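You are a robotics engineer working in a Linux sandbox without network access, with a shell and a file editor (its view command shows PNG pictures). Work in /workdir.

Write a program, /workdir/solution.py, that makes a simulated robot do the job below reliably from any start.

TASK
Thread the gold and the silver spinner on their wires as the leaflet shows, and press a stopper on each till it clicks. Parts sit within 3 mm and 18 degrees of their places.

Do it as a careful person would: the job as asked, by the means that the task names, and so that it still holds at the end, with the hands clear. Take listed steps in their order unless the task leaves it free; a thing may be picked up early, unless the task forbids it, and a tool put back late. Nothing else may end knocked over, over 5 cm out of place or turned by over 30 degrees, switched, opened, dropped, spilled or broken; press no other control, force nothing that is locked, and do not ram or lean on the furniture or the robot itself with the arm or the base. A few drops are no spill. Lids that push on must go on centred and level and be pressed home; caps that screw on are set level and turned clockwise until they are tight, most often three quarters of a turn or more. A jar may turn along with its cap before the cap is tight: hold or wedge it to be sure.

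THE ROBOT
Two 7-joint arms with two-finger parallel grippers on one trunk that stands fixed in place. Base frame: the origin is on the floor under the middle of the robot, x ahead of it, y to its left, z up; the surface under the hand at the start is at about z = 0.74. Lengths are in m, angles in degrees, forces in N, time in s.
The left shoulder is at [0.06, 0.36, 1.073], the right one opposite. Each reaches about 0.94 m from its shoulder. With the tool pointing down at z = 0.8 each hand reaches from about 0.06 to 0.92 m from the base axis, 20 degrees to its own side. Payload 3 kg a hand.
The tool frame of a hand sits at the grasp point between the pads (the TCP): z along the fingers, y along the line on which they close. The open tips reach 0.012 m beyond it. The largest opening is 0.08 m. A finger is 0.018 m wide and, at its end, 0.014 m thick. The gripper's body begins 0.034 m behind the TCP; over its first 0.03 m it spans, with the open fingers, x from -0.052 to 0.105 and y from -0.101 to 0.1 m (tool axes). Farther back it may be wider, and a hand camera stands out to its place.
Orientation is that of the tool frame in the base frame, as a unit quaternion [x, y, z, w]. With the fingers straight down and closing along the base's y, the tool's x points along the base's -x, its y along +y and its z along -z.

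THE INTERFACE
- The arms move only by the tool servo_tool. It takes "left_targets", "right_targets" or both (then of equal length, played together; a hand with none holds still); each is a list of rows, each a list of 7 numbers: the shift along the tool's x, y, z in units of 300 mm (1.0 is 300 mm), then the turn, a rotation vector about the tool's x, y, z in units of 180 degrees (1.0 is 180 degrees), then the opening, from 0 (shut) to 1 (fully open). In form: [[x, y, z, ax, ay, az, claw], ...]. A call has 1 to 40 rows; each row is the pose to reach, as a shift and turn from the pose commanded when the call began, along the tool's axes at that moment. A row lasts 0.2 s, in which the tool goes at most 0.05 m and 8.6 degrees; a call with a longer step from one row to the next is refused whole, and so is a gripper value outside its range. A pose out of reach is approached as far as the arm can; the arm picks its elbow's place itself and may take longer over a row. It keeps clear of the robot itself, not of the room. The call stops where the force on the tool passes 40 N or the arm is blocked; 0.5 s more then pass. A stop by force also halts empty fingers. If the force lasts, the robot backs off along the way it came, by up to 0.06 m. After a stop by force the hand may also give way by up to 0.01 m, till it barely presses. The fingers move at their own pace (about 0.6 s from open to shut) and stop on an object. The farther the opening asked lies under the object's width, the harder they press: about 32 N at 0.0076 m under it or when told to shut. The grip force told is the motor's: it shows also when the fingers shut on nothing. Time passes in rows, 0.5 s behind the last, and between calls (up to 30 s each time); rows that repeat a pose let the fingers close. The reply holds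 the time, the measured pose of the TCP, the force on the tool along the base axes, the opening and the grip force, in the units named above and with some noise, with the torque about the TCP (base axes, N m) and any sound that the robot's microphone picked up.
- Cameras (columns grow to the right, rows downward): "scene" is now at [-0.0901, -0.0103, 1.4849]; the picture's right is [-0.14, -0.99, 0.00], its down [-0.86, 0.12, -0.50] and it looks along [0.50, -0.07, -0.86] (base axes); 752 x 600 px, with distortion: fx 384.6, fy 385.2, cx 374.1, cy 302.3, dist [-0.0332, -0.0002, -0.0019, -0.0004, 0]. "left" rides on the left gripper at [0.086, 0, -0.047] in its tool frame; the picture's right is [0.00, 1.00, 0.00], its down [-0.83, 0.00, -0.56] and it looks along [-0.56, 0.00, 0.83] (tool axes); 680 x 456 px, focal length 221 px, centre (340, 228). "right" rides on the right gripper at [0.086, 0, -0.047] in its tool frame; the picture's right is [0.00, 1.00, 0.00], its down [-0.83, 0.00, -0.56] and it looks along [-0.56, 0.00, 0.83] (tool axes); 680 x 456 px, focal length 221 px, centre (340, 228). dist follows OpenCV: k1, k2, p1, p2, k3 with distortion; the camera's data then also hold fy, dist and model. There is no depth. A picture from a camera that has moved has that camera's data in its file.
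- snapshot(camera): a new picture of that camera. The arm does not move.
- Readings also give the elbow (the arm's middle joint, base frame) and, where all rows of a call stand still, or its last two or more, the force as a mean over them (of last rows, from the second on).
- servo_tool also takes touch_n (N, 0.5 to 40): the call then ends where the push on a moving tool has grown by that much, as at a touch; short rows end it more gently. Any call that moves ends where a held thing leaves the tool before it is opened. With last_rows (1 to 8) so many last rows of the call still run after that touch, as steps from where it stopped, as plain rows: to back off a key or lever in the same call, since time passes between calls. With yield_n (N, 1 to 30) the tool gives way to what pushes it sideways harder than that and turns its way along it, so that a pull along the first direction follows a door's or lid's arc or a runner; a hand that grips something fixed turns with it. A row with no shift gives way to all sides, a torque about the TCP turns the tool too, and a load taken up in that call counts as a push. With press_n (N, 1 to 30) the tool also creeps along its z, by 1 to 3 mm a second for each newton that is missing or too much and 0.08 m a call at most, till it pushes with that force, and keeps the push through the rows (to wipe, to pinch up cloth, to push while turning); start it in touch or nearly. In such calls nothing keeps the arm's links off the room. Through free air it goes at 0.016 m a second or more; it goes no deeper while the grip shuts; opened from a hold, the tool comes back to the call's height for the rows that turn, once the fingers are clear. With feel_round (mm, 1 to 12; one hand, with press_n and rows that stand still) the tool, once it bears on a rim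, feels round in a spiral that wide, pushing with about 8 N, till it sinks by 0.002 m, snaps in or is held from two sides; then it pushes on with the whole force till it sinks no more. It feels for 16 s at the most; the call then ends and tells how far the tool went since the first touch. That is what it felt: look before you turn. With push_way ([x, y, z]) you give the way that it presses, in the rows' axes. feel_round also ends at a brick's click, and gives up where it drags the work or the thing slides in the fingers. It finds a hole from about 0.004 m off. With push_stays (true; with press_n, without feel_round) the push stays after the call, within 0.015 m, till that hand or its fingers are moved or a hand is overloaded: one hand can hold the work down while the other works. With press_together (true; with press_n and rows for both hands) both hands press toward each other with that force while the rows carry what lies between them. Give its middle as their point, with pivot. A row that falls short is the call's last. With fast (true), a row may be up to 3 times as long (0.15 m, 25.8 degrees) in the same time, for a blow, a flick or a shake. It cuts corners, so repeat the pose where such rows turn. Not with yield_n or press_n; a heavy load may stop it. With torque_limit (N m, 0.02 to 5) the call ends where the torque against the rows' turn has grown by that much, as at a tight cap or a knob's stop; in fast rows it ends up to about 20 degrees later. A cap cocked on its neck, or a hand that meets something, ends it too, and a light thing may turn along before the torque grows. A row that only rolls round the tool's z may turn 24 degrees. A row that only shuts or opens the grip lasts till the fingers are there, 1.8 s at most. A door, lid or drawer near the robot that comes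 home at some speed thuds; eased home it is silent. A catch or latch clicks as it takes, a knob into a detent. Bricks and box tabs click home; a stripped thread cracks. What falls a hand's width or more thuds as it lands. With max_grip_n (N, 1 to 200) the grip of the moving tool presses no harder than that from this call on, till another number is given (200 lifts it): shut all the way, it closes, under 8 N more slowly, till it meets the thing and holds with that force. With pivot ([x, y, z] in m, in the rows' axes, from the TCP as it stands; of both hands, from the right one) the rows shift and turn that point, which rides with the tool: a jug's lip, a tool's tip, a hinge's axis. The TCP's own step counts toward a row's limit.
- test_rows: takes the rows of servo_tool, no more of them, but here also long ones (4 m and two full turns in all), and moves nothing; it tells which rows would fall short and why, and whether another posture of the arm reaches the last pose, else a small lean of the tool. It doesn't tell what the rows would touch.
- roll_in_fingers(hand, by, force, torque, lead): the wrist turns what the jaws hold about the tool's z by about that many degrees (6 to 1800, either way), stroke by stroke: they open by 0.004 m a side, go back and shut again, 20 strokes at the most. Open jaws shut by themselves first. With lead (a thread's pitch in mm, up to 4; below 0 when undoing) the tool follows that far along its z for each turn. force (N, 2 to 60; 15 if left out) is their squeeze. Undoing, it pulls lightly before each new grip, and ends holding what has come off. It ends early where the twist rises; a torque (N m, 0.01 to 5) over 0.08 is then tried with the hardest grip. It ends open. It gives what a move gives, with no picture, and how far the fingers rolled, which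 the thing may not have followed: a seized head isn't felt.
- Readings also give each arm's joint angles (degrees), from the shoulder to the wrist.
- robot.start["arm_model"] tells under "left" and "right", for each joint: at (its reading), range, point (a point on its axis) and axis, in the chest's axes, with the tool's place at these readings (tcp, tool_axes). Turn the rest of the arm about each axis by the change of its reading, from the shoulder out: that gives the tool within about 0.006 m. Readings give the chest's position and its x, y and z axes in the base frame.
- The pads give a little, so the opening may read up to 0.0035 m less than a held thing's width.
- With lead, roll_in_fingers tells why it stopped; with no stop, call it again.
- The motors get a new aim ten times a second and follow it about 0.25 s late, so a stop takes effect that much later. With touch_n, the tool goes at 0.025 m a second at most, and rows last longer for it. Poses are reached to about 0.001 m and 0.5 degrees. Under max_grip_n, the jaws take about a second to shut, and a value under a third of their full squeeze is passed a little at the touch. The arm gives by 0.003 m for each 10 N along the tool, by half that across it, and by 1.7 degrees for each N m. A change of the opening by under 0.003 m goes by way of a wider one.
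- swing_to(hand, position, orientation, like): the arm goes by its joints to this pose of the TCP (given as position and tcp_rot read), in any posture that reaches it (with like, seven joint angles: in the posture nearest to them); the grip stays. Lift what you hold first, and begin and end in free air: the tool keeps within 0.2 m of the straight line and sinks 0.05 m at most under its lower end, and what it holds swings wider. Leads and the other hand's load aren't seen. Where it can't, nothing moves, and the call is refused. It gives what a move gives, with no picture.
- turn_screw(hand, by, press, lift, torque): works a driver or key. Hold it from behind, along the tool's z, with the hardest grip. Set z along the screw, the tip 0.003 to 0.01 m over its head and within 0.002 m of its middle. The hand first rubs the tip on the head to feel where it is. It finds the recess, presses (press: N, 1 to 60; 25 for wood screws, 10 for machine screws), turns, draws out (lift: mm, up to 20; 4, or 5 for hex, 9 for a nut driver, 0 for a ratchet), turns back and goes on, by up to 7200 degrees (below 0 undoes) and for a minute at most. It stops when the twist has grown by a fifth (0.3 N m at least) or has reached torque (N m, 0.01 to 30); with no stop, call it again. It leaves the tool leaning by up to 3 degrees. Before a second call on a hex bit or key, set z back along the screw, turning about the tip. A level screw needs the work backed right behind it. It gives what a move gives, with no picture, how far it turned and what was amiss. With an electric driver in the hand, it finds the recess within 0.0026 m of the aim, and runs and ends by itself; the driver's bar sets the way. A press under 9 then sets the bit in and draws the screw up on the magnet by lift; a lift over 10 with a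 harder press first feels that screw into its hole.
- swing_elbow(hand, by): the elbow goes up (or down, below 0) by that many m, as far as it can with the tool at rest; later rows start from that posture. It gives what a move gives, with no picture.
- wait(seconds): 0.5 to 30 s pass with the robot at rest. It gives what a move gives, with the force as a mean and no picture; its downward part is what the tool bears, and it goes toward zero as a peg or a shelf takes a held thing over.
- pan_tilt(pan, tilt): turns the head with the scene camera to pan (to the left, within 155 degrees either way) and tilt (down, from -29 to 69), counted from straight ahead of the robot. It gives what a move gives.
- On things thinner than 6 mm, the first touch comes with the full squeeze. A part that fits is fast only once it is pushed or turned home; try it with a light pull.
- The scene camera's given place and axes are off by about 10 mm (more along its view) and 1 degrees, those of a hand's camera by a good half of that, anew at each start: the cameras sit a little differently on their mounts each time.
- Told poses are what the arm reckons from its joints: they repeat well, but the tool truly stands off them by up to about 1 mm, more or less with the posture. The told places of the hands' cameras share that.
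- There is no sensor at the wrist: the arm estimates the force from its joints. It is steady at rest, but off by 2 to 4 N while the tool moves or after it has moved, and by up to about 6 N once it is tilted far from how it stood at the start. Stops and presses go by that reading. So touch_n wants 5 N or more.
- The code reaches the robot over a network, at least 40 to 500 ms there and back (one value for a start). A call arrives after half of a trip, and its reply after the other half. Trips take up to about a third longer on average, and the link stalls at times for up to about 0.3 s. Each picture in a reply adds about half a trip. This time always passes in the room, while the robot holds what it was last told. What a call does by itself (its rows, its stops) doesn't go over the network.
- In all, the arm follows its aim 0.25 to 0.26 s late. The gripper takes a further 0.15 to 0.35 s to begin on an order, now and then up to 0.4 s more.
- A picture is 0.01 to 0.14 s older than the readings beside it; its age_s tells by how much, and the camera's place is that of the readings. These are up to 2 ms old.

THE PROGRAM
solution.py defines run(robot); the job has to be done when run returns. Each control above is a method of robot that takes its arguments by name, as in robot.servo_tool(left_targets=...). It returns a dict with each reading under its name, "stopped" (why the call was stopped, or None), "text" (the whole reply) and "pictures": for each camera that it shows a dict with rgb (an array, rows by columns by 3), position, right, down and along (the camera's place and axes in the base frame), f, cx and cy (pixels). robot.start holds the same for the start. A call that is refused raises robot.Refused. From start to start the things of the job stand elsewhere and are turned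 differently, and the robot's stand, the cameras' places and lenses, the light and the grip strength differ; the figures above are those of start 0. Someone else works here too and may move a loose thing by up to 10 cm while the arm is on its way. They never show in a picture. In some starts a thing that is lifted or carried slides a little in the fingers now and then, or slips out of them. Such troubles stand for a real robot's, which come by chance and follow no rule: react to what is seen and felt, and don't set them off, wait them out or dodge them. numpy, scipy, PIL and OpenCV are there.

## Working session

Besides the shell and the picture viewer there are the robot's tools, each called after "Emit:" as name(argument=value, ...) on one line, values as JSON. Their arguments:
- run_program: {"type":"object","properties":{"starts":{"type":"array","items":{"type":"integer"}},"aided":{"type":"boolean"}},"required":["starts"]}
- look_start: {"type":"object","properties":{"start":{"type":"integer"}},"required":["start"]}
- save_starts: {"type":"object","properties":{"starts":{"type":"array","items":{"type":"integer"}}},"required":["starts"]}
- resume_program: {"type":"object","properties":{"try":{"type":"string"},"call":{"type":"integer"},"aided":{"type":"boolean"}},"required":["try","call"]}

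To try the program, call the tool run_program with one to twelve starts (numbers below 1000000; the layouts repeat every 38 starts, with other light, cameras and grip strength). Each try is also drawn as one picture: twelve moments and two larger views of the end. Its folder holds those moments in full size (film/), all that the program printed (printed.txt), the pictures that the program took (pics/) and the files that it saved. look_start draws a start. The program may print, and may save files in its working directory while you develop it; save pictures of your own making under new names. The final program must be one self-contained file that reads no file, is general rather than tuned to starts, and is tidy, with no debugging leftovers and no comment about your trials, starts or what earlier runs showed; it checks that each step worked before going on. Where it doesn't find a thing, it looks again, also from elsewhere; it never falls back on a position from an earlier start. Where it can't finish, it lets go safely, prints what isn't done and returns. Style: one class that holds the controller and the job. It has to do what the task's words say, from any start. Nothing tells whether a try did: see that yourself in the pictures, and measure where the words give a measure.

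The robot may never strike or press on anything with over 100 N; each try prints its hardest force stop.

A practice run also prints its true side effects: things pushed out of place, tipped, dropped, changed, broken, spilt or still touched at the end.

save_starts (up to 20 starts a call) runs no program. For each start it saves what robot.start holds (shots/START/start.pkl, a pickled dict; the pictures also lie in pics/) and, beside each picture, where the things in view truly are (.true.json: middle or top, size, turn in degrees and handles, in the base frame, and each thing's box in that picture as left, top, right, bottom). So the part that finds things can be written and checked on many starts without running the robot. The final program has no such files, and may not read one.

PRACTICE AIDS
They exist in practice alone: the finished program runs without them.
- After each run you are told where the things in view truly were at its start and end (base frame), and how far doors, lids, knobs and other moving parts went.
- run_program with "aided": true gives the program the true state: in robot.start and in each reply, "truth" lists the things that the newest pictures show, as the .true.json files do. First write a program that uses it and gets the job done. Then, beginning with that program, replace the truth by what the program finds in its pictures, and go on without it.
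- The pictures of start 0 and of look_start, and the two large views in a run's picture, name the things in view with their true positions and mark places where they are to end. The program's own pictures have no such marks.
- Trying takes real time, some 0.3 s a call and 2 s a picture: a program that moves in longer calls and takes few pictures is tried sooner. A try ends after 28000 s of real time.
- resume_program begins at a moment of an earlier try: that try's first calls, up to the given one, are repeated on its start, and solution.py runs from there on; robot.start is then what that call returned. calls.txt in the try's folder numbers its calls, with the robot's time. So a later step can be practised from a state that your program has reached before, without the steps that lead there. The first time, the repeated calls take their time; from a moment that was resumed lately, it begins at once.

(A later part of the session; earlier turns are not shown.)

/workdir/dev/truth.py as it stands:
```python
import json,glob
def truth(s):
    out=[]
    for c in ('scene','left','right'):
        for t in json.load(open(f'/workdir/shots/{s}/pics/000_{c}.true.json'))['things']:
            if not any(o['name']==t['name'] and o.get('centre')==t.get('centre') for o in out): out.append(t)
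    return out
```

Emit:
run_program(starts=[0], aided=true)

```text
start 0: the program ran to its end; ended at 35 s after 25 calls; force stops 0; side effects: none; picture: runs/004_start0/film.png
truly, at the start (base frame, m): spinner jig middle [0.456, -0.042, 0.811], turned -7.0 degrees; red bead middle [0.781, 0.016, 0.747], turned 127.0 degrees; brass spinner body middle [0.765, 0.305, 0.753], turned 5.0 degrees; yellow bead middle [0.684, 0.271, 0.755], turned -96.0 degrees; black bead middle [0.681, 0.143, 0.76], turned 88.0 degrees; gold spinner blade middle [0.462, 0.076, 0.744], turned 75.0 degrees; orange bead middle [0.613, 0.206, 0.76], turned 88.0 degrees; green bead middle [0.757, -0.04, 0.747], turned -20.0 degrees; nickel spinner body middle [0.609, 0.069, 0.753], turned -138.0 degrees; white bead middle [0.605, -0.407, 0.746], turned 70.0 degrees; blue bead middle [0.665, -0.194, 0.76], turned -83.0 degrees; silver spinner blade middle [0.668, -0.095, 0.744], turned 52.0 degrees; pink bead middle [0.602, -0.262, 0.76], turned -83.0 degrees; wire stopper middle [0.498, 0.045, 0.746], turned 5.0 degrees; wire stopper middle [0.754, -0.103, 0.746], turned 172.0 degrees; silver spinner board middle [0.627, -0.259, 0.769], turned -83.0 degrees
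truly, at the end (base frame, m): spinner jig middle [0.456, -0.042, 0.811], turned -7.0 degrees; red bead middle [0.781, 0.016, 0.747], turned 127.0 degrees; brass spinner body middle [0.765, 0.305, 0.753], turned 5.0 degrees; yellow bead middle [0.684, 0.271, 0.755], turned -96.0 degrees; black bead middle [0.681, 0.143, 0.76], turned 88.0 degrees; gold spinner blade middle [0.462, 0.076, 0.744], turned 75.0 degrees; orange bead middle [0.613, 0.206, 0.76], turned 88.0 degrees; green bead middle [0.757, -0.04, 0.747], turned -20.0 degrees; nickel spinner body middle [0.609, 0.069, 0.753], turned -138.0 degrees; white bead middle [0.605, -0.407, 0.746], turned 70.0 degrees; blue bead middle [0.665, -0.194, 0.76], turned -83.0 degrees; silver spinner blade middle [0.668, -0.095, 0.744], turned 52.0 degrees; pink bead middle [0.602, -0.262, 0.76], turned -83.0 degrees; wire stopper middle [0.498, 0.045, 0.746], turned 5.0 degrees; wire stopper middle [0.754, -0.103, 0.746], turned 172.0 degrees; silver spinner board middle [0.627, -0.259, 0.769], turned -83.0 degrees
.4]
right_elbow: [0.2428, -0.2801, 1.3309]
right joints allow a turn about the tool's z of: [140.0, -280.0]
chest position: [-0.0002, -0.0001, 1.073]
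chest axes: [[1.0, 0.0, 0.0001], [0.0, 1.0, -0.0001], [-0.0001, 0.0001, 1.0]]
head pan, tilt: [-8.0, 59.7]
dict_keys(['stopped', 'text', 'time_s', 'left_position', 'left_tcp_rot', 'left_wrist_force', 'left_wrist_torque', 'left_gripper_width', 'left_finger_force', 'left_joint angles', 'left_elbow', 'right_position', 'right_tcp_rot', 'right_wrist_force', 'right_wrist_torque', 'right_gripper_width', 'right_finger_force', 'right_joint angles', 'right_elbow', "right joints allow a turn about the tool's z of", 'chest position', 'chest axes', 'head pan, tilt', 'truth', 'pictures'])
taken
dict_keys(['stopped', 'text', 'taken', 'truth', 'pictures'])
right move [ 0.78 -0.08  0.85] err mm [ 0.1 -0.9  1. ] deg [-0.11  0.    0.11] w 0.0799 0.1 F [0.3, 0.0, -1.2] None [] t 7.8 1.2
right move [ 0.7 -0.1  0.9] err mm [0.4 0.1 0. ] deg [-0.23  0.    0.11] w 0.0295 0.1 F [-0.4, 1.2, -0.6] None [] t 10.4 0.9
right move [ 0.668 -0.095  0.775] err mm [-0.1 -0.3 -0.3] deg [ 0.   -0.11  0.11] w 0.0799 0.0 F [0.7, 1.8, -1.1] None [] t 12.7 1.7
right move [ 0.668 -0.095  0.775] err mm [ 0.  -0.1  0.2] deg [ 0.46  0.09 -0.05] w 0.0799 0.1 F [1.7, -1.5, -1.1] None [] t 15.3 1.4
right move [ 0.668 -0.095  0.775] err mm [ 0.1 -0.4  0.3] deg [-0.01  0.16 -0.23] w 0.0799 0.1 F [0.9, 1.7, -1.5] None [] t 17.9 1.3
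right move [ 0.668 -0.095  0.775] err mm [-0.2 -0.5  0.3] deg [-0.25 -0.03 -0.12] w 0.0799 0.1 F [-0.3, 0.2, 0.0] None [] t 20.1 1.0
right move [ 0.668 -0.095  0.85 ] err mm [ 0.1 -0.5  0.5] deg [ 0.06 -0.1   0.16] w 0.0799 0.1 F [0.4, 0.6, -1.3] None [] t 23.5 1.6
right move [ 0.665 -0.194  0.85 ] err mm [-0.4 -0.1  0.4] deg [ 0.02 -0.26 -0.1 ] w 0.0799 0.0 F [2.0, 1.0, 0.2] None [] t 24.9 1.2
right move [ 0.665 -0.194  0.8  ] err mm [ 0.3 -0.8  0.4] deg [-0.16  0.04 -0.  ] w 0.03 0.0 F [-0.4, 1.1, 1.4] None [] t 26.6 1.0
right move [ 0.665 -0.194  0.95 ] err mm [ 0.  -0.2  0.7] deg [-0.1  -0.06 -0.1 ] w 0.03 0.0 F [1.3, -1.2, -0.9] None [] t 28.6 1.0
right move [ 0.5  -0.05  0.95] err mm [-0.3 -0.3  0.5] deg [ 0.    0.   -0.16] w 0.04 0.1 F [0.8, -1.0, 0.5] None [] t 30.6 1.7
right move [ 0.5  -0.05  0.9 ] err mm [-0.4 -0.5  0.2] deg [ 0.    0.16 -0.16] w 0.04 0.0 F [-0.2, -0.4, -0.8] None [] t 32.2 0.8
right move [ 0.5  -0.05  0.9 ] err mm [-0.3 -0.5  0.3] deg [ 0.    0.   -0.16] w 0.0 25.0 F [0.1, 0.1, -0.5] None [] t 34.1 0.9
```

```bash
cd /workdir; ls runs/004_start0 runs/004_start0/*/; head -c 400 runs/004_start0/printed.txt; echo; grep -n "move" runs/004_start0/printed.txt | head -3; head -5 runs/004_start0/calls.txt | cut -c1-300
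cat > dev/mont.py <<'E'
import sys,cv2,numpy as np
def mont(ims,cols,out='/workdir/dev/m.png'):
    h=max(i.shape[0] for i in ims); w=max(i.shape[1] for i in ims)
    rows=(len(ims)+cols-1)//cols
    W=np.zeros((rows*h,cols*w,3),np.uint8)
    for k,i in enumerate(ims):
        if i.ndim==2: i=np.dstack([i]*3)
        W[k//cols*h:k//cols*h+i.shape[0],k%cols*w:k%cols*w+i.shape[1]]=np.clip(i,0,255)
    cv2.imwrite(out,W[...,::-1])
def rd(p): return cv2.imread(p)[...,::-1].copy()
def crop(im,x,y,r,s,ry=None,gam=1):
    ry=ry or r
    c=cv2.getRectSubPix(np.ascontiguousarray(im),(2*r,2*ry),(round(x)-.5,round(y)-.5))
    c=cv2.resize(c,None,fx=s,fy=s,interpolation=cv2.INTER_CUBIC)
    return (255*(c/255.)**gam).astype(np.uint8)
if __name__=='__main__':
    mont([rd(p) for p in sys.argv[2:]],int(sys.argv[1]))
E
python3 dev/mont.py 3 runs/004_start0/pics/*right.png
```

```text
runs/004_start0:
calls.txt
film
film.png
log.pkl
pics
printed.txt
solution.py

runs/004_start0/film/:
00_0s.png
01_5s.png
02_5s.png
03_10s.png
04_16s.png
05_16s.png
06_24s.png
07_24s.png
08_29s.png
09_34s.png
10_34s.png
11_35s.png

runs/004_start0/pics/:
000_left.json
000_left.png
000_right.json
000_right.png
000_scene.json
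000_scene.png
003_right.json
003_right.png
006_right.json
006_right.png
010_right.json
010_right.png
012_right.json
012_right.png
015_right.json
015_right.png
017_right.json
017_right.png
022_right.json
022_right.png
026_right.json
026_right.png
028_right.json
028_right.png
031_right.json
031_right.png
/workdir/runs/004_start0 ['.link', 'solution.py', 'printed.txt', 'pics'] True 2 3.13.15 (main, Aug  5 2026, 12:25:43) [GCC 15.3.0]
4.12.0 1.16.1 2.3.5
[{'name': 'spinner jig', 'centre': [0.456, -0.042, 0.811], 'size': [0.2, 0.075, 0.143], 'yaw': -7.0, 'tilt': 0, 'foot_top_z': [0.74, 0.883]}, {'name': 'red bead', 'centre': [0.781, 0.016, 0.747], 'size': [0.016, 0.016, 0.015], 'yaw': 127.0, 'tilt': 
4:left move [0.5  0.35 1.07] err mm [-0.2  0.1 -0.2] deg [0.23 0.   0.  ] w 0.0799 0.0 F [0.1, -2.0, 0.6] None [] t 2.0 0.9
5:right move [ 0.7  -0.12  0.95] err mm [ 0.5 -1.   0.4] deg [-0.18  0.09 -0.18] w 0.0799 0.2 F [0.7, 1.0, -0.4] None [] t 5.0 1.4
30:right move [ 0.78 -0.08  0.85] err mm [ 0.1 -0.9  1. ] deg [-0.11  0.    0.11] w 0.0799 0.1 F [0.3, 0.0, -1.2] None [] t 7.8 1.2
1 2.0 s servo_tool
2 5.0 s servo_tool
3 5.2 s snapshot
4 7.8 s servo_tool
5 8.1 s snapshot
```

View /workdir/dev/m.png

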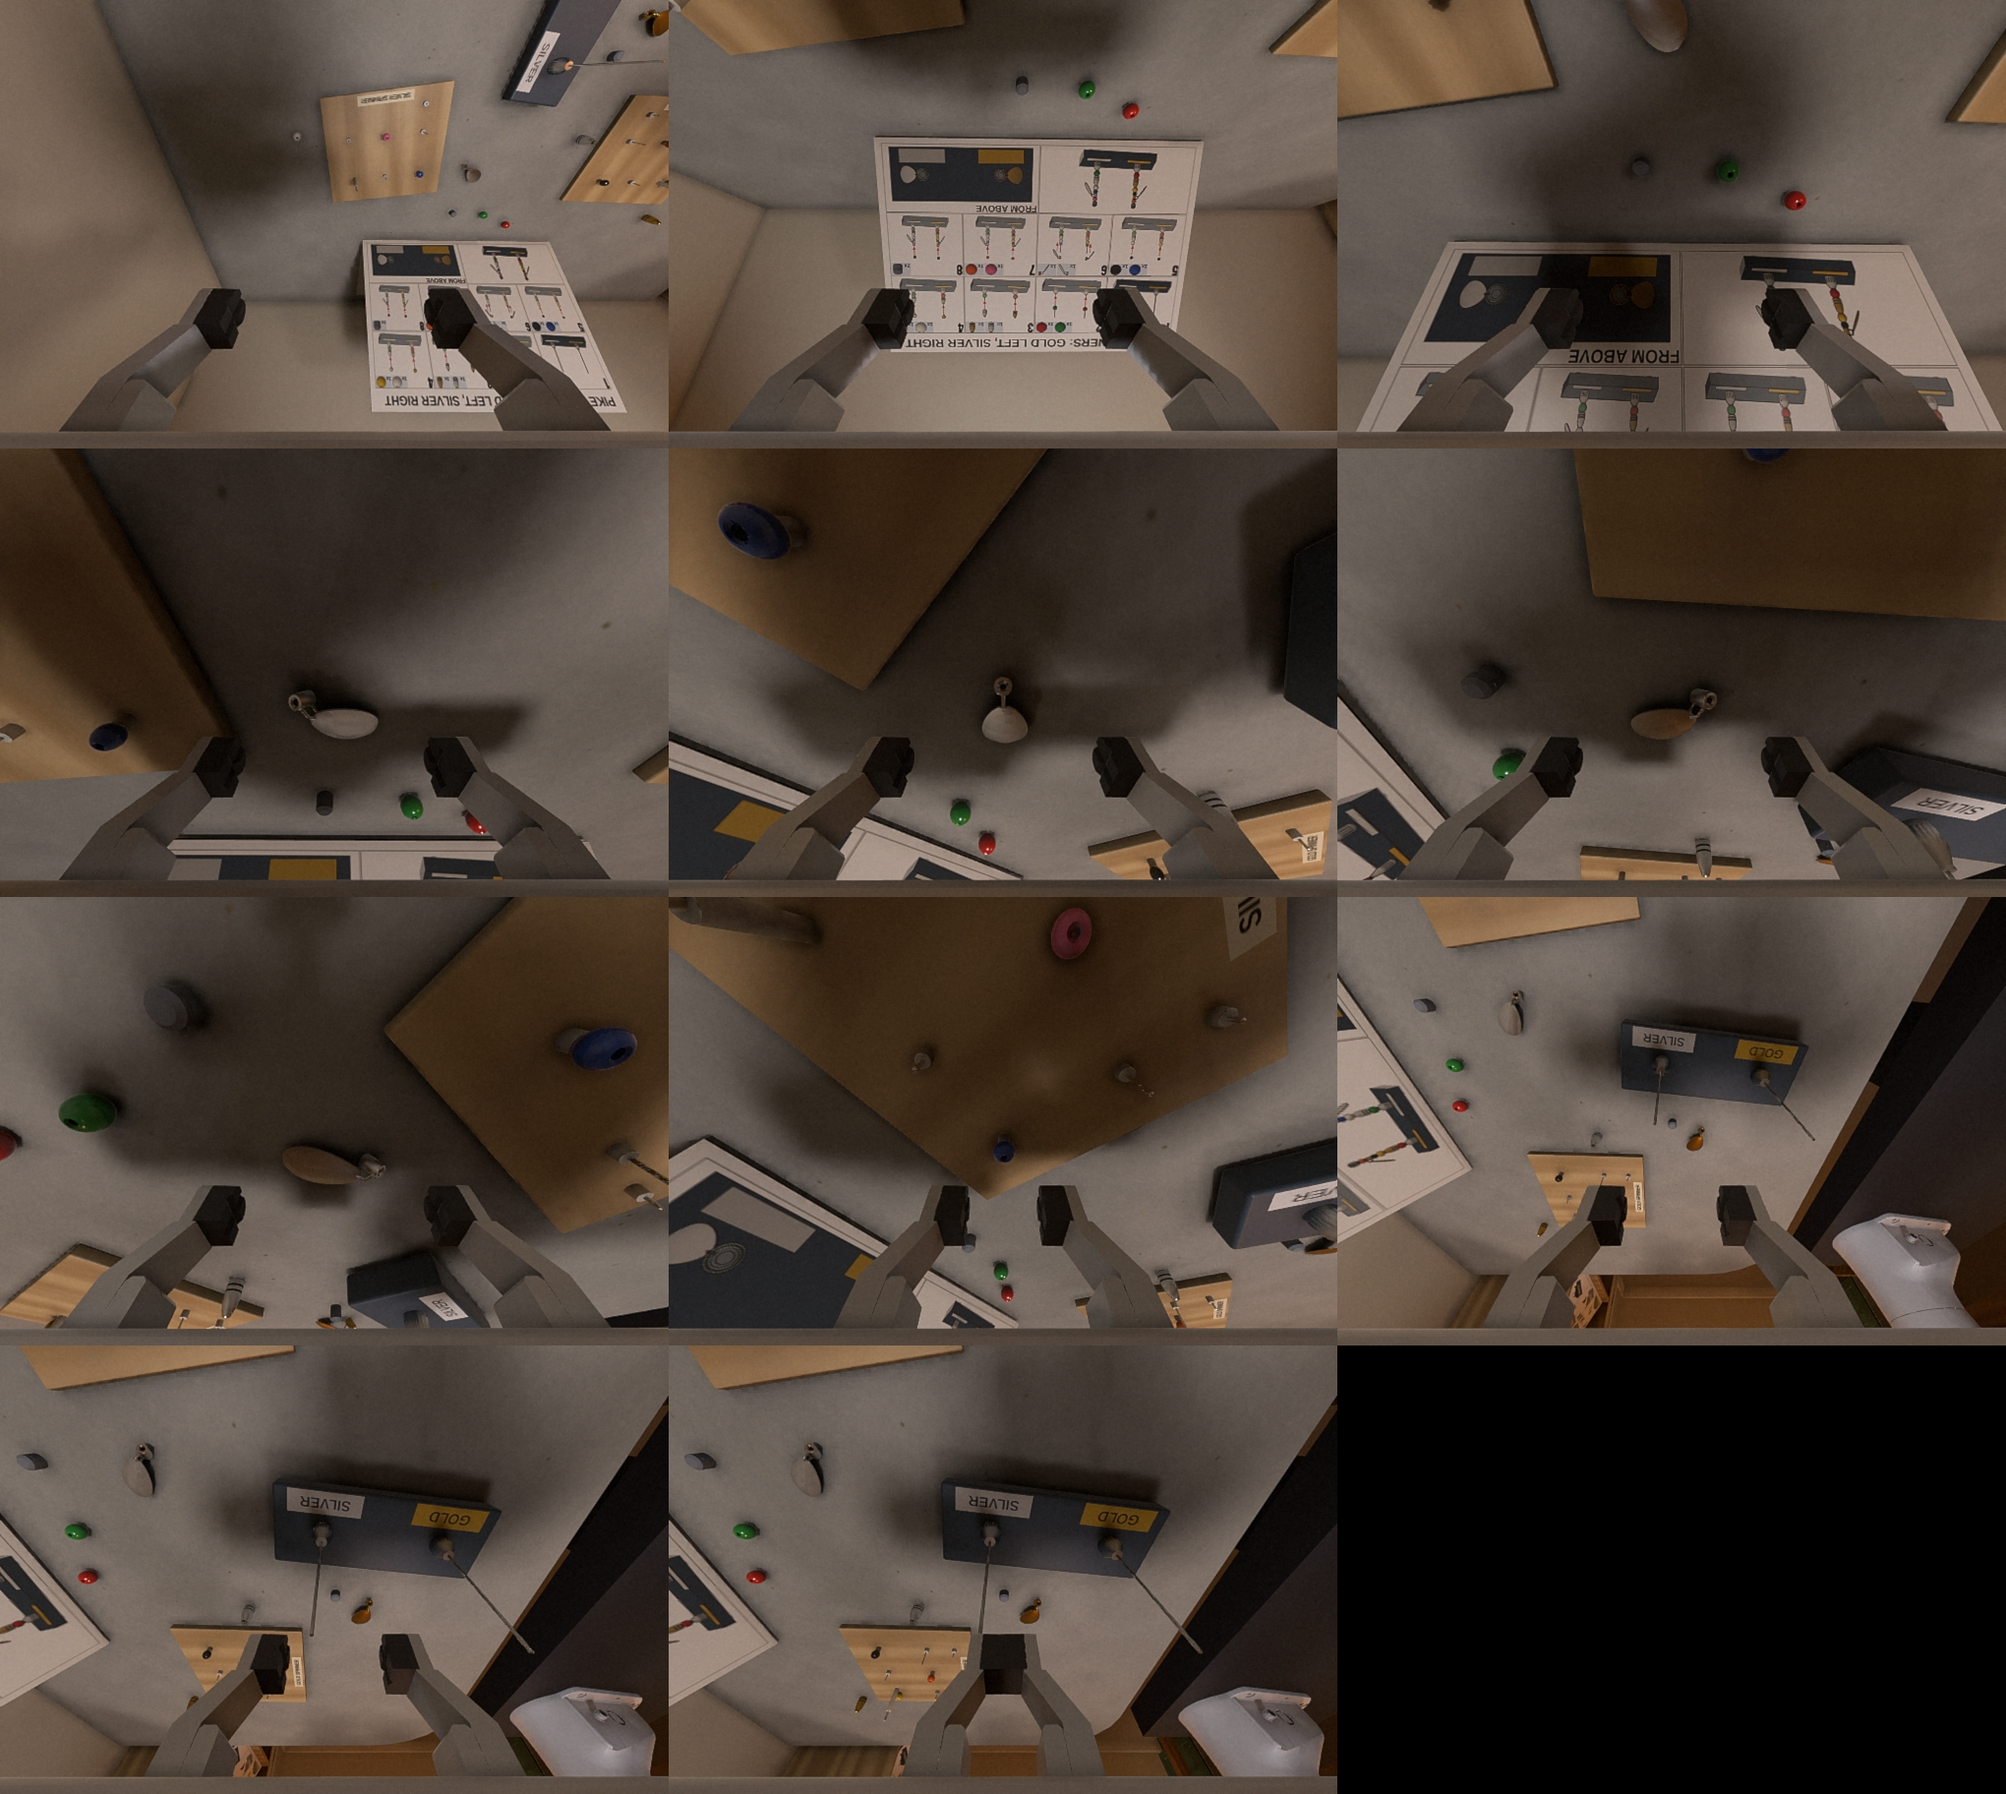

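```bash
cd /workdir; python3 -c "
import sys; sys.path.insert(0,'dev')
from mont import *
P='runs/004_start0/pics/%03d_right.png'
L=[crop(rd(P%i),x,y,60,4,gam=0.6) for i,x,y in [(10,338,270),(12,340,265),(15,345,265),(17,338,272),(17,178,112),(15,148,238),(17,610,152),(22,410,45),(28,325,200),(28,520,290),(17,240,400),(31,340,330)]]
mont(L,4)
a=rd(P%3)[130:365,200:550][::-1,::-1]
mont([cv2.resize(a,None,fx=5,fy=5,interpolation=cv2.INTER_CUBIC)],1,'dev/l.png')
"
```

```text
(no output)
```

View /workdir/dev/m.png

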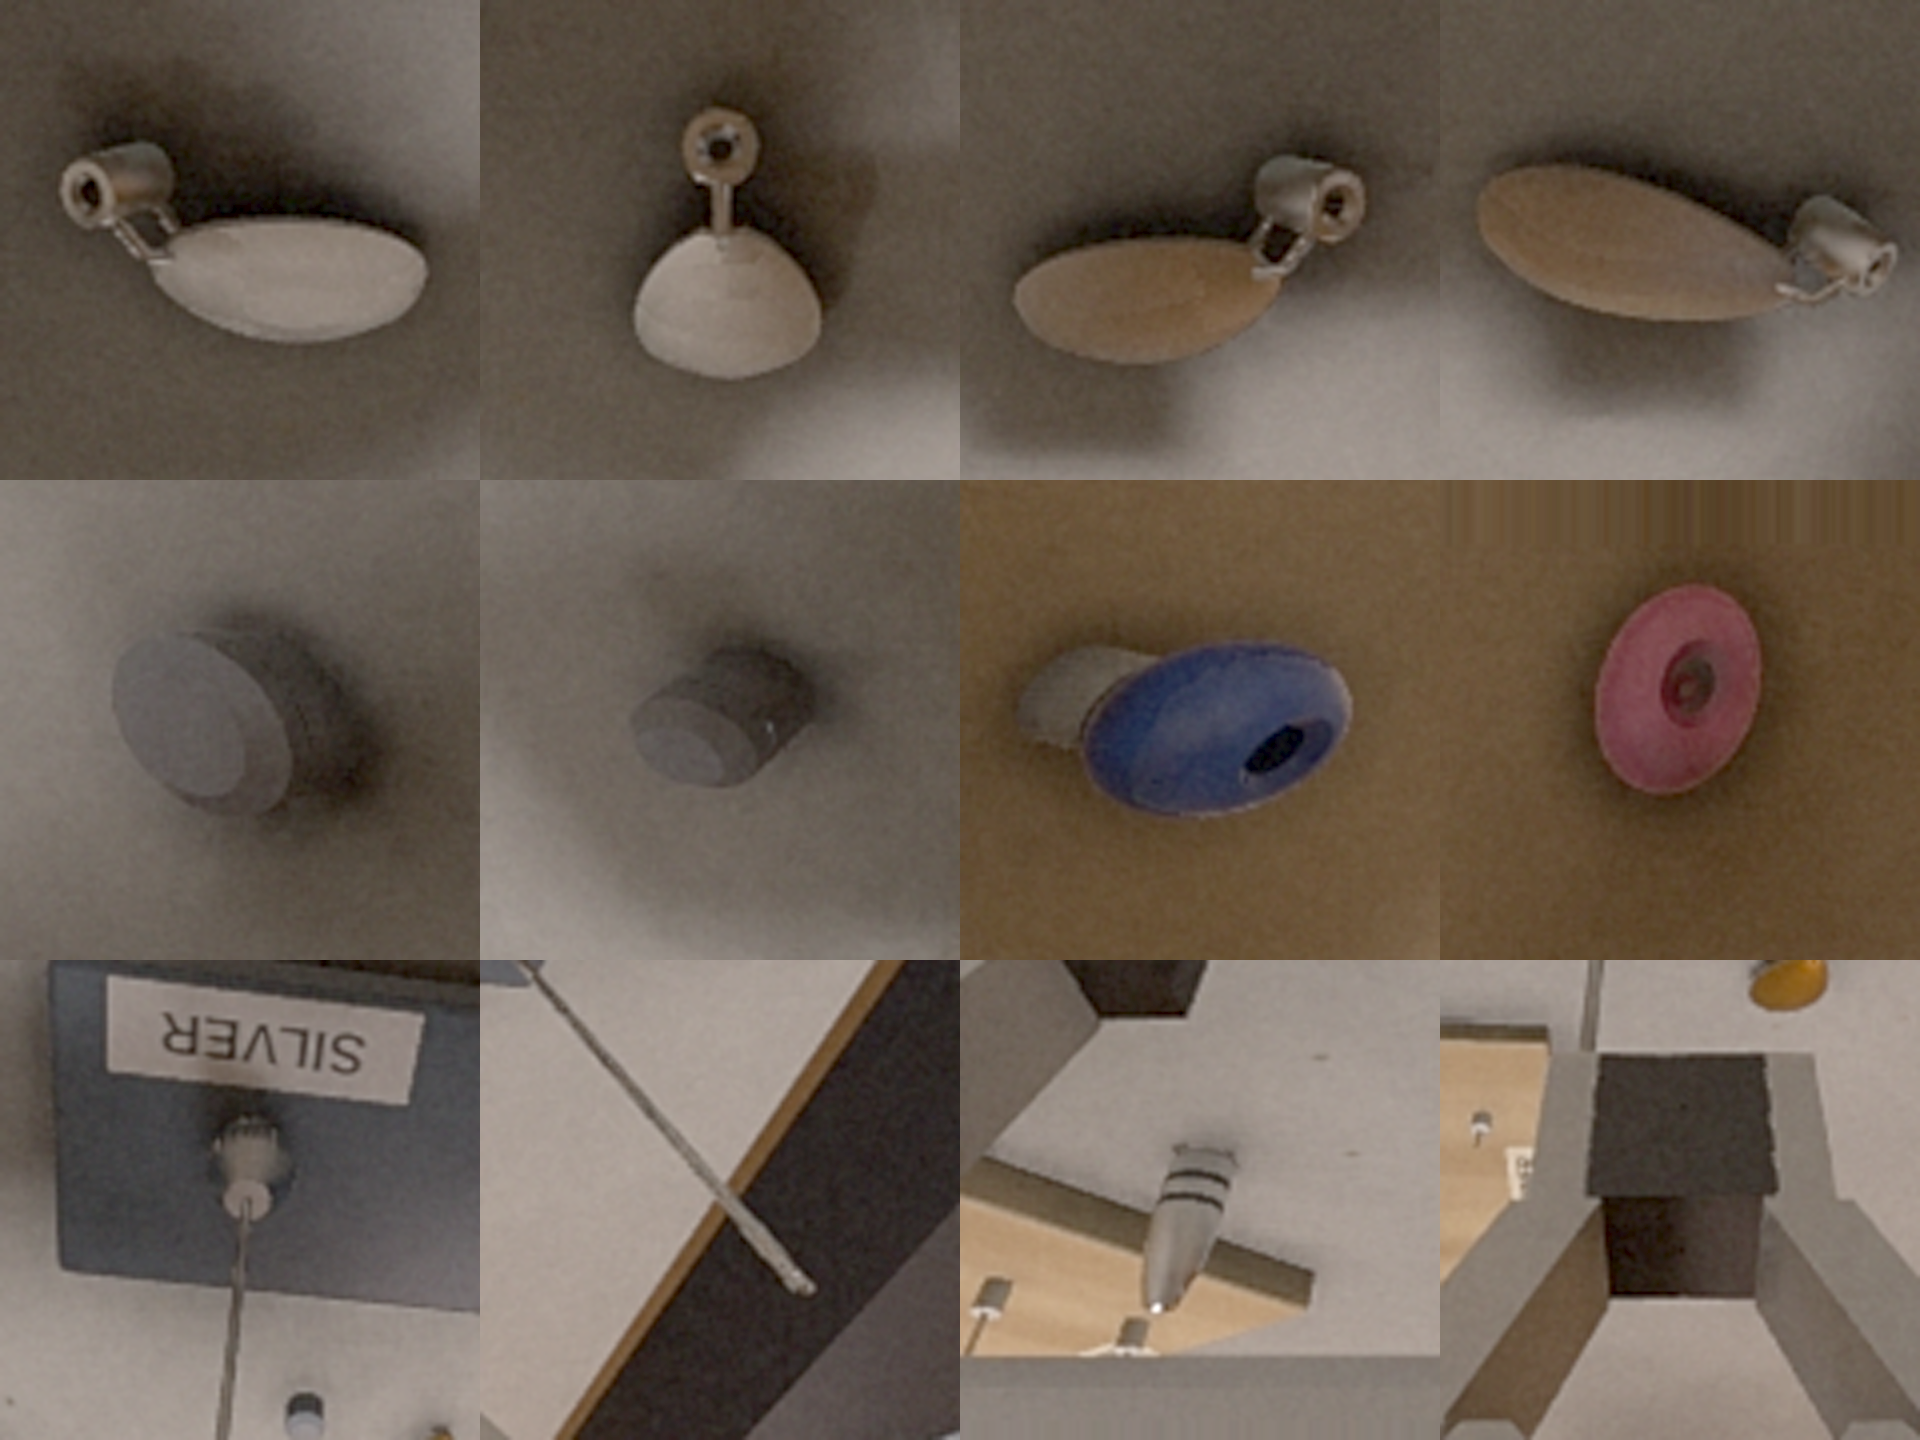

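View /workdir/dev/l.png

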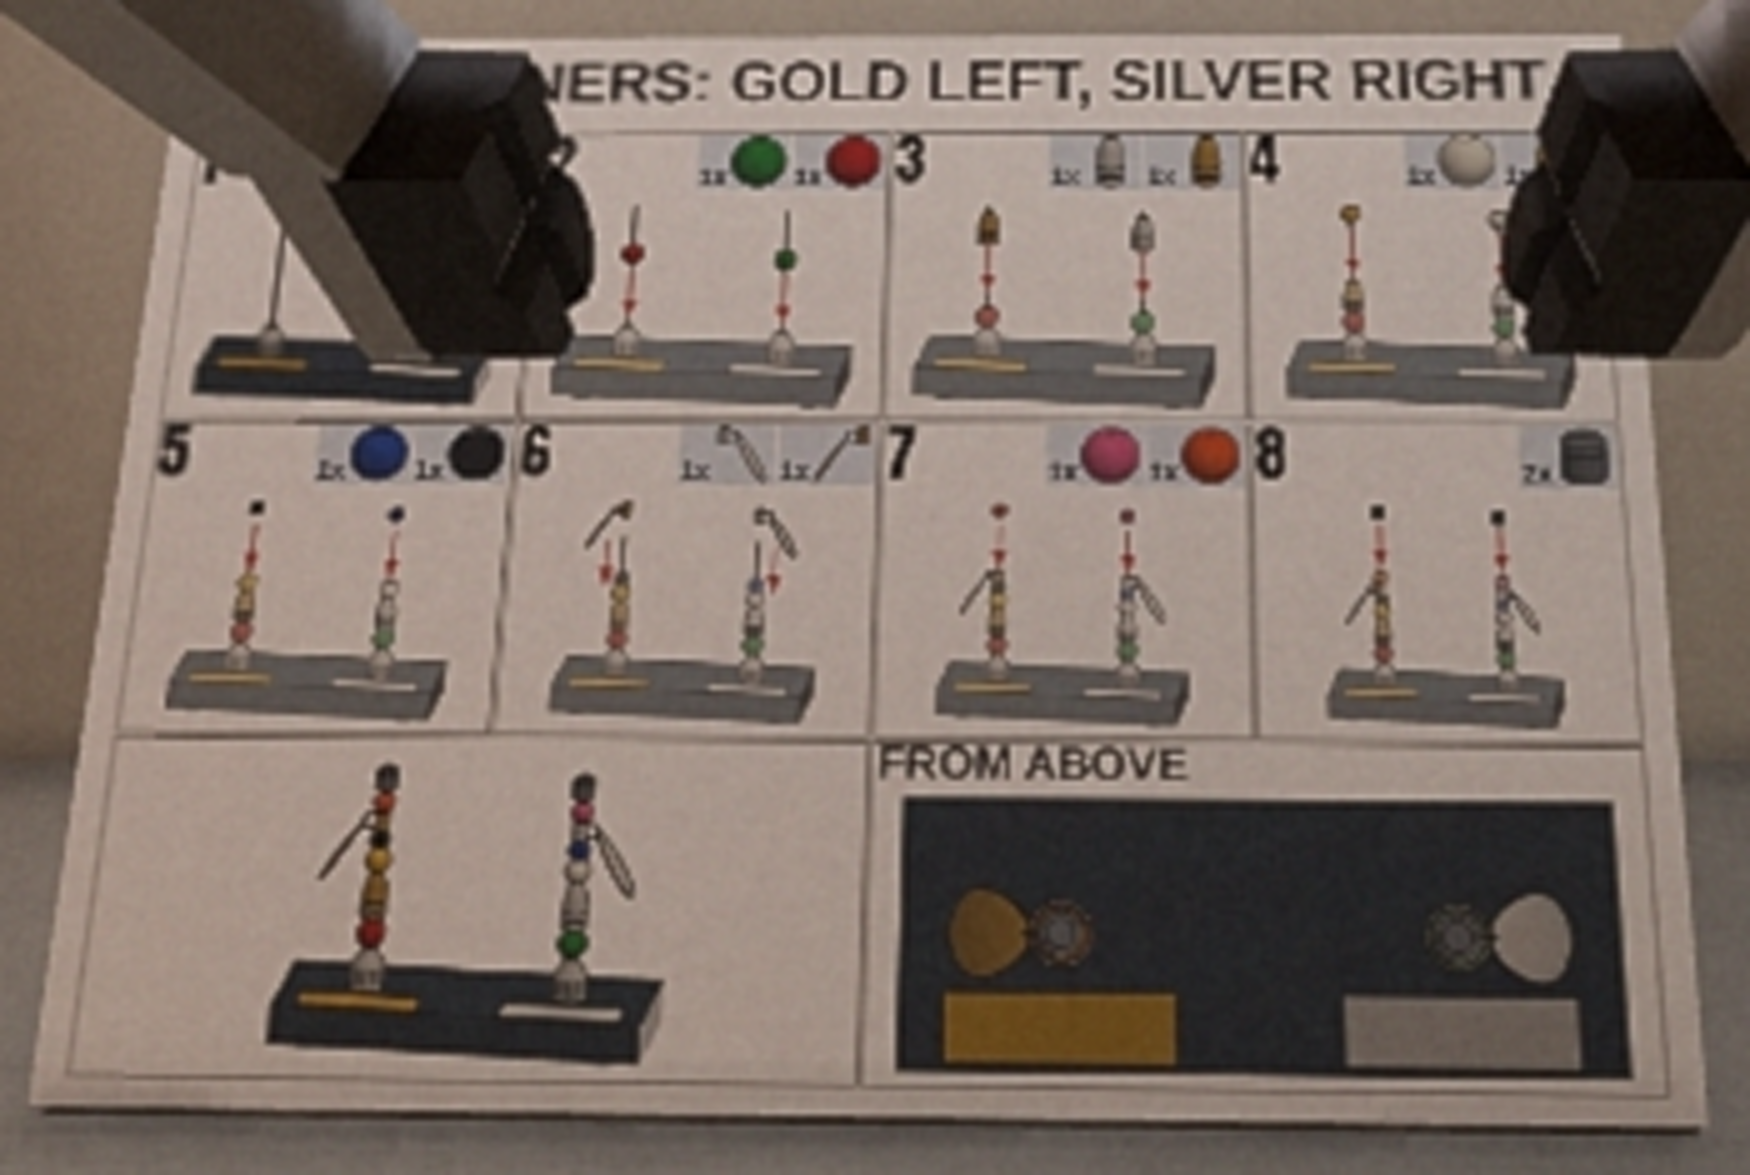

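```bash
cd /workdir; cat > dev/ortho0.py <<'E'
import sys; sys.path.insert(0,'dev')
from mont import *; from truth import *; import pickle
L=[]
for s in map(int,sys.argv[1:]):
    d=pickle.load(open(f'shots/{s}/start.pkl','rb')); p=d['pictures']['scene']
    res=0.003
    X,Y=np.meshgrid(np.arange(1.25,0.25,-res),np.arange(0.75,-0.85,-res),indexing='ij')
    P=np.stack([X,Y,X*0+0.74],-1).reshape(-1,3)
    R=np.array([p['right'],p['down'],p['along']]); Q=(P-p['position'])@R.T
    uv=cv2.projectPoints(Q,np.zeros(3),np.zeros(3),np.array([[p['f'],0,p['cx']],[0,p['fy'],p['cy']],[0,0,1]]),p['dist'])[0].reshape(*X.shape,2).astype(np.float32)
    o=cv2.remap(p['rgb'],uv[...,0],uv[...,1],cv2.INTER_LINEAR)
    for t in truth(s):
        c=t['centre']; cv2.circle(o,(int((0.75-c[1])/res),int((1.25-c[0])/res)),6,(255,0,0) if t['tilt'] not in (0,40) else (0,255,255),1)
    cv2.putText(o,str(s),(5,25),0,0.8,(255,255,0),2)
    L.append(o)
    print(s,[(c,d['pictures'][c]['f'],d['pictures'][c]['cx'],d['pictures'][c]['cy'],d['pictures'][c].get('dist')) for c in ('left','right')],d['left_position'],d['right_position'])
mont(L,4)
E
python3 dev/ortho0.py 0 1 2 3 4 5 6 7 8 9 10 11 12 13 14 15; python3 -c "
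import sys; sys.path.insert(0,'dev')
from truth import *
for s in range(38):
    print(s,[(t['name'],t['tilt'],t['centre'],t['yaw']) for t in truth(s) if t['tilt'] not in (0,40)])
"
```

```text
0 [('left', 220.8, 340.0, 228.0, None), ('right', 220.8, 340.0, 228.0, None)] [0.5162, 0.1317, 1.0755] [0.6023, -0.3456, 1.0786]
1 [('left', 220.8, 340.0, 228.0, None), ('right', 220.8, 340.0, 228.0, None)] [0.5619, 0.3007, 1.0773] [0.5354, -0.2167, 1.0189]
2 [('left', 220.8, 340.0, 228.0, None), ('right', 220.8, 340.0, 228.0, None)] [0.5318, 0.3242, 1.0069] [0.5702, -0.1904, 1.0347]
3 [('left', 220.8, 340.0, 228.0, None), ('right', 220.8, 340.0, 228.0, None)] [0.5972, 0.1138, 1.0683] [0.5147, -0.3055, 1.0021]
4 [('left', 220.8, 340.0, 228.0, None), ('right', 220.8, 340.0, 228.0, None)] [0.6226, 0.1197, 1.0227] [0.4776, -0.3544, 1.0668]
5 [('left', 220.8, 340.0, 228.0, None), ('right', 220.8, 340.0, 228.0, None)] [0.6232, 0.3049, 1.001] [0.5727, -0.2288, 1.0634]
6 [('left', 220.8, 340.0, 228.0, None), ('right', 220.8, 340.0, 228.0, None)] [0.5988, 0.2534, 1.0929] [0.4975, -0.1994, 1.0398]
7 [('left', 220.8, 340.0, 228.0, None), ('right', 220.8, 340.0, 228.0, None)] [0.6459, 0.251, 1.0722] [0.5272, -0.2236, 1.0545]
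8 [('left', 220.8, 340.0, 228.0, None), ('right', 220.8, 340.0, 228.0, None)] [0.4861, 0.2777, 1.0658] [0.6706, -0.1964, 1.0292]
9 [('left', 220.8, 340.0, 228.0, None), ('right', 220.8, 340.0, 228.0, None)] [0.49, 0.1746, 1.0414] [0.5861, -0.3484, 1.0215]
10 [('left', 220.8, 340.0, 228.0, None), ('right', 220.8, 340.0, 228.0, None)] [0.5591, 0.2131, 1.0012] [0.4908, -0.2446, 0.9882]
11 [('left', 220.8, 340.0, 228.0, None), ('right', 220.8, 340.0, 228.0, None)] [0.6061, 0.198, 1.0433] [0.4918, -0.385, 1.0143]
12 [('left', 220.8, 340.0, 228.0, None), ('right', 220.8, 340.0, 228.0, None)] [0.4804, 0.0678, 0.9896] [0.4552, -0.3501, 1.0133]
13 [('left', 220.8, 340.0, 228.0, None), ('right', 220.8, 340.0, 228.0, None)] [0.5334, 0.2382, 1.0101] [0.54, -0.2224, 1.08]
14 [('left', 220.8, 340.0, 228.0, None), ('right', 220.8, 340.0, 228.0, None)] [0.5582, 0.1721, 1.0865] [0.5326, -0.2139, 1.085]
15 [('left', 220.8, 340.0, 228.0, None), ('right', 220.8, 340.0, 228.0, None)] [0.5449, 0.1165, 1.0858] [0.5351, -0.3811, 1.0365]
0 []
1 []
2 [('gold spinner blade', 52, [0.595, 0.154, 0.748], 165.0)]
3 [('gold spinner blade', 120, [0.869, 0.035, 0.747], 114.0), ('nickel spinner body', 90, [0.688, -0.199, 0.746], -154.0), ('silver spinner blade', 30, [0.694, -0.43, 0.75], -61.0)]
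4 [('gold spinner blade', 52, [0.652, 0.142, 0.748], 40.0), ('wire stopper', 90, [0.843, 0.194, 0.746], 89.0)]
5 [('gold spinner blade', 44, [0.586, 0.244, 0.745], -124.0), ('silver spinner blade', 32, [0.666, -0.144, 0.75], 55.0)]
6 [('red bead', 90, [0.723, 0.113, 0.747], 178.0), ('silver spinner blade', 52, [0.797, -0.155, 0.746], -65.0), ('wire stopper', 90, [0.561, 0.213, 0.746], 97.0), ('wire stopper', 90, [0.8, -0.261, 0.746], 90.0)]
7 [('gold spinner blade', 120, [0.573, 0.07, 0.747], 77.0)]
8 [('yellow bead', 180, [0.685, 0.264, 0.746], -18.0), ('green bead', 180, [0.752, -0.127, 0.747], -74.0)]
9 [('silver spinner blade', 44, [0.692, -0.185, 0.745], 29.0)]
10 []
11 [('red bead', 65, [0.528, 0.077, 0.747], -160.0)]
12 [('gold spinner blade', 52, [0.589, 0.044, 0.748], 15.0)]
13 [('gold spinner blade', 52, [0.63, 0.398, 0.748], -126.0)]
14 []
15 [('green bead', 65, [0.878, -0.441, 0.747], 114.0)]
16 [('nickel spinner body', 90, [0.707, -0.462, 0.746], 6.0)]
17 [('silver spinner blade', 52, [0.706, -0.136, 0.748], -127.0)]
18 []
19 [('gold spinner blade', 44, [0.613, 0.017, 0.745], 15.0)]
20 []
21 [('red bead', 142, [0.584, 0.303, 0.748], 35.0), ('silver spinner blade', 120, [0.833, -0.193, 0.747], -79.0)]
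22 [('gold spinner blade', 52, [0.782, 0.149, 0.748], -133.0), ('silver spinner blade', 120, [0.681, -0.412, 0.747], -24.0)]
23 [('gold spinner blade', 52, [0.627, 0.323, 0.748], 26.0)]
24 []
25 [('gold spinner blade', 52, [0.759, 0.348, 0.748], -78.0), ('green bead', 90, [0.896, -0.211, 0.747], -115.0), ('wire stopper', 90, [0.884, -0.311, 0.746], -69.0)]
26 []
27 []
28 []
29 [('brass spinner body', 90, [0.728, 0.173, 0.746], -180.0), ('gold spinner blade', 120, [0.718, 0.413, 0.747], -160.0), ('green bead', 90, [0.813, -0.185, 0.747], -75.0), ('silver spinner blade', 47, [0.789, -0.084, 0.745], -12.0), ('wire stopper', 90, [0.567, 0.271, 0.746], 45.0)]
30 [('silver spinner blade', 29, [0.548, -0.26, 0.75], 166.0)]
31 [('gold spinner blade', 29, [0.755, 0.246, 0.75], -2.0)]
32 []
33 [('gold spinner blade', 44, [0.709, 0.392, 0.745], 178.0)]
34 [('silver spinner blade', 52, [0.648, -0.129, 0.748], -77.0)]
35 [('gold spinner blade', 50, [0.784, 0.313, 0.746], 104.0)]
36 [('gold spinner blade', 29, [0.735, 0.345, 0.75], 107.0), ('green bead', 65, [0.881, -0.262, 0.747], 50.0)]
37 [('gold spinner blade', 29, [0.781, 0.327, 0.75], 8.0)]
```

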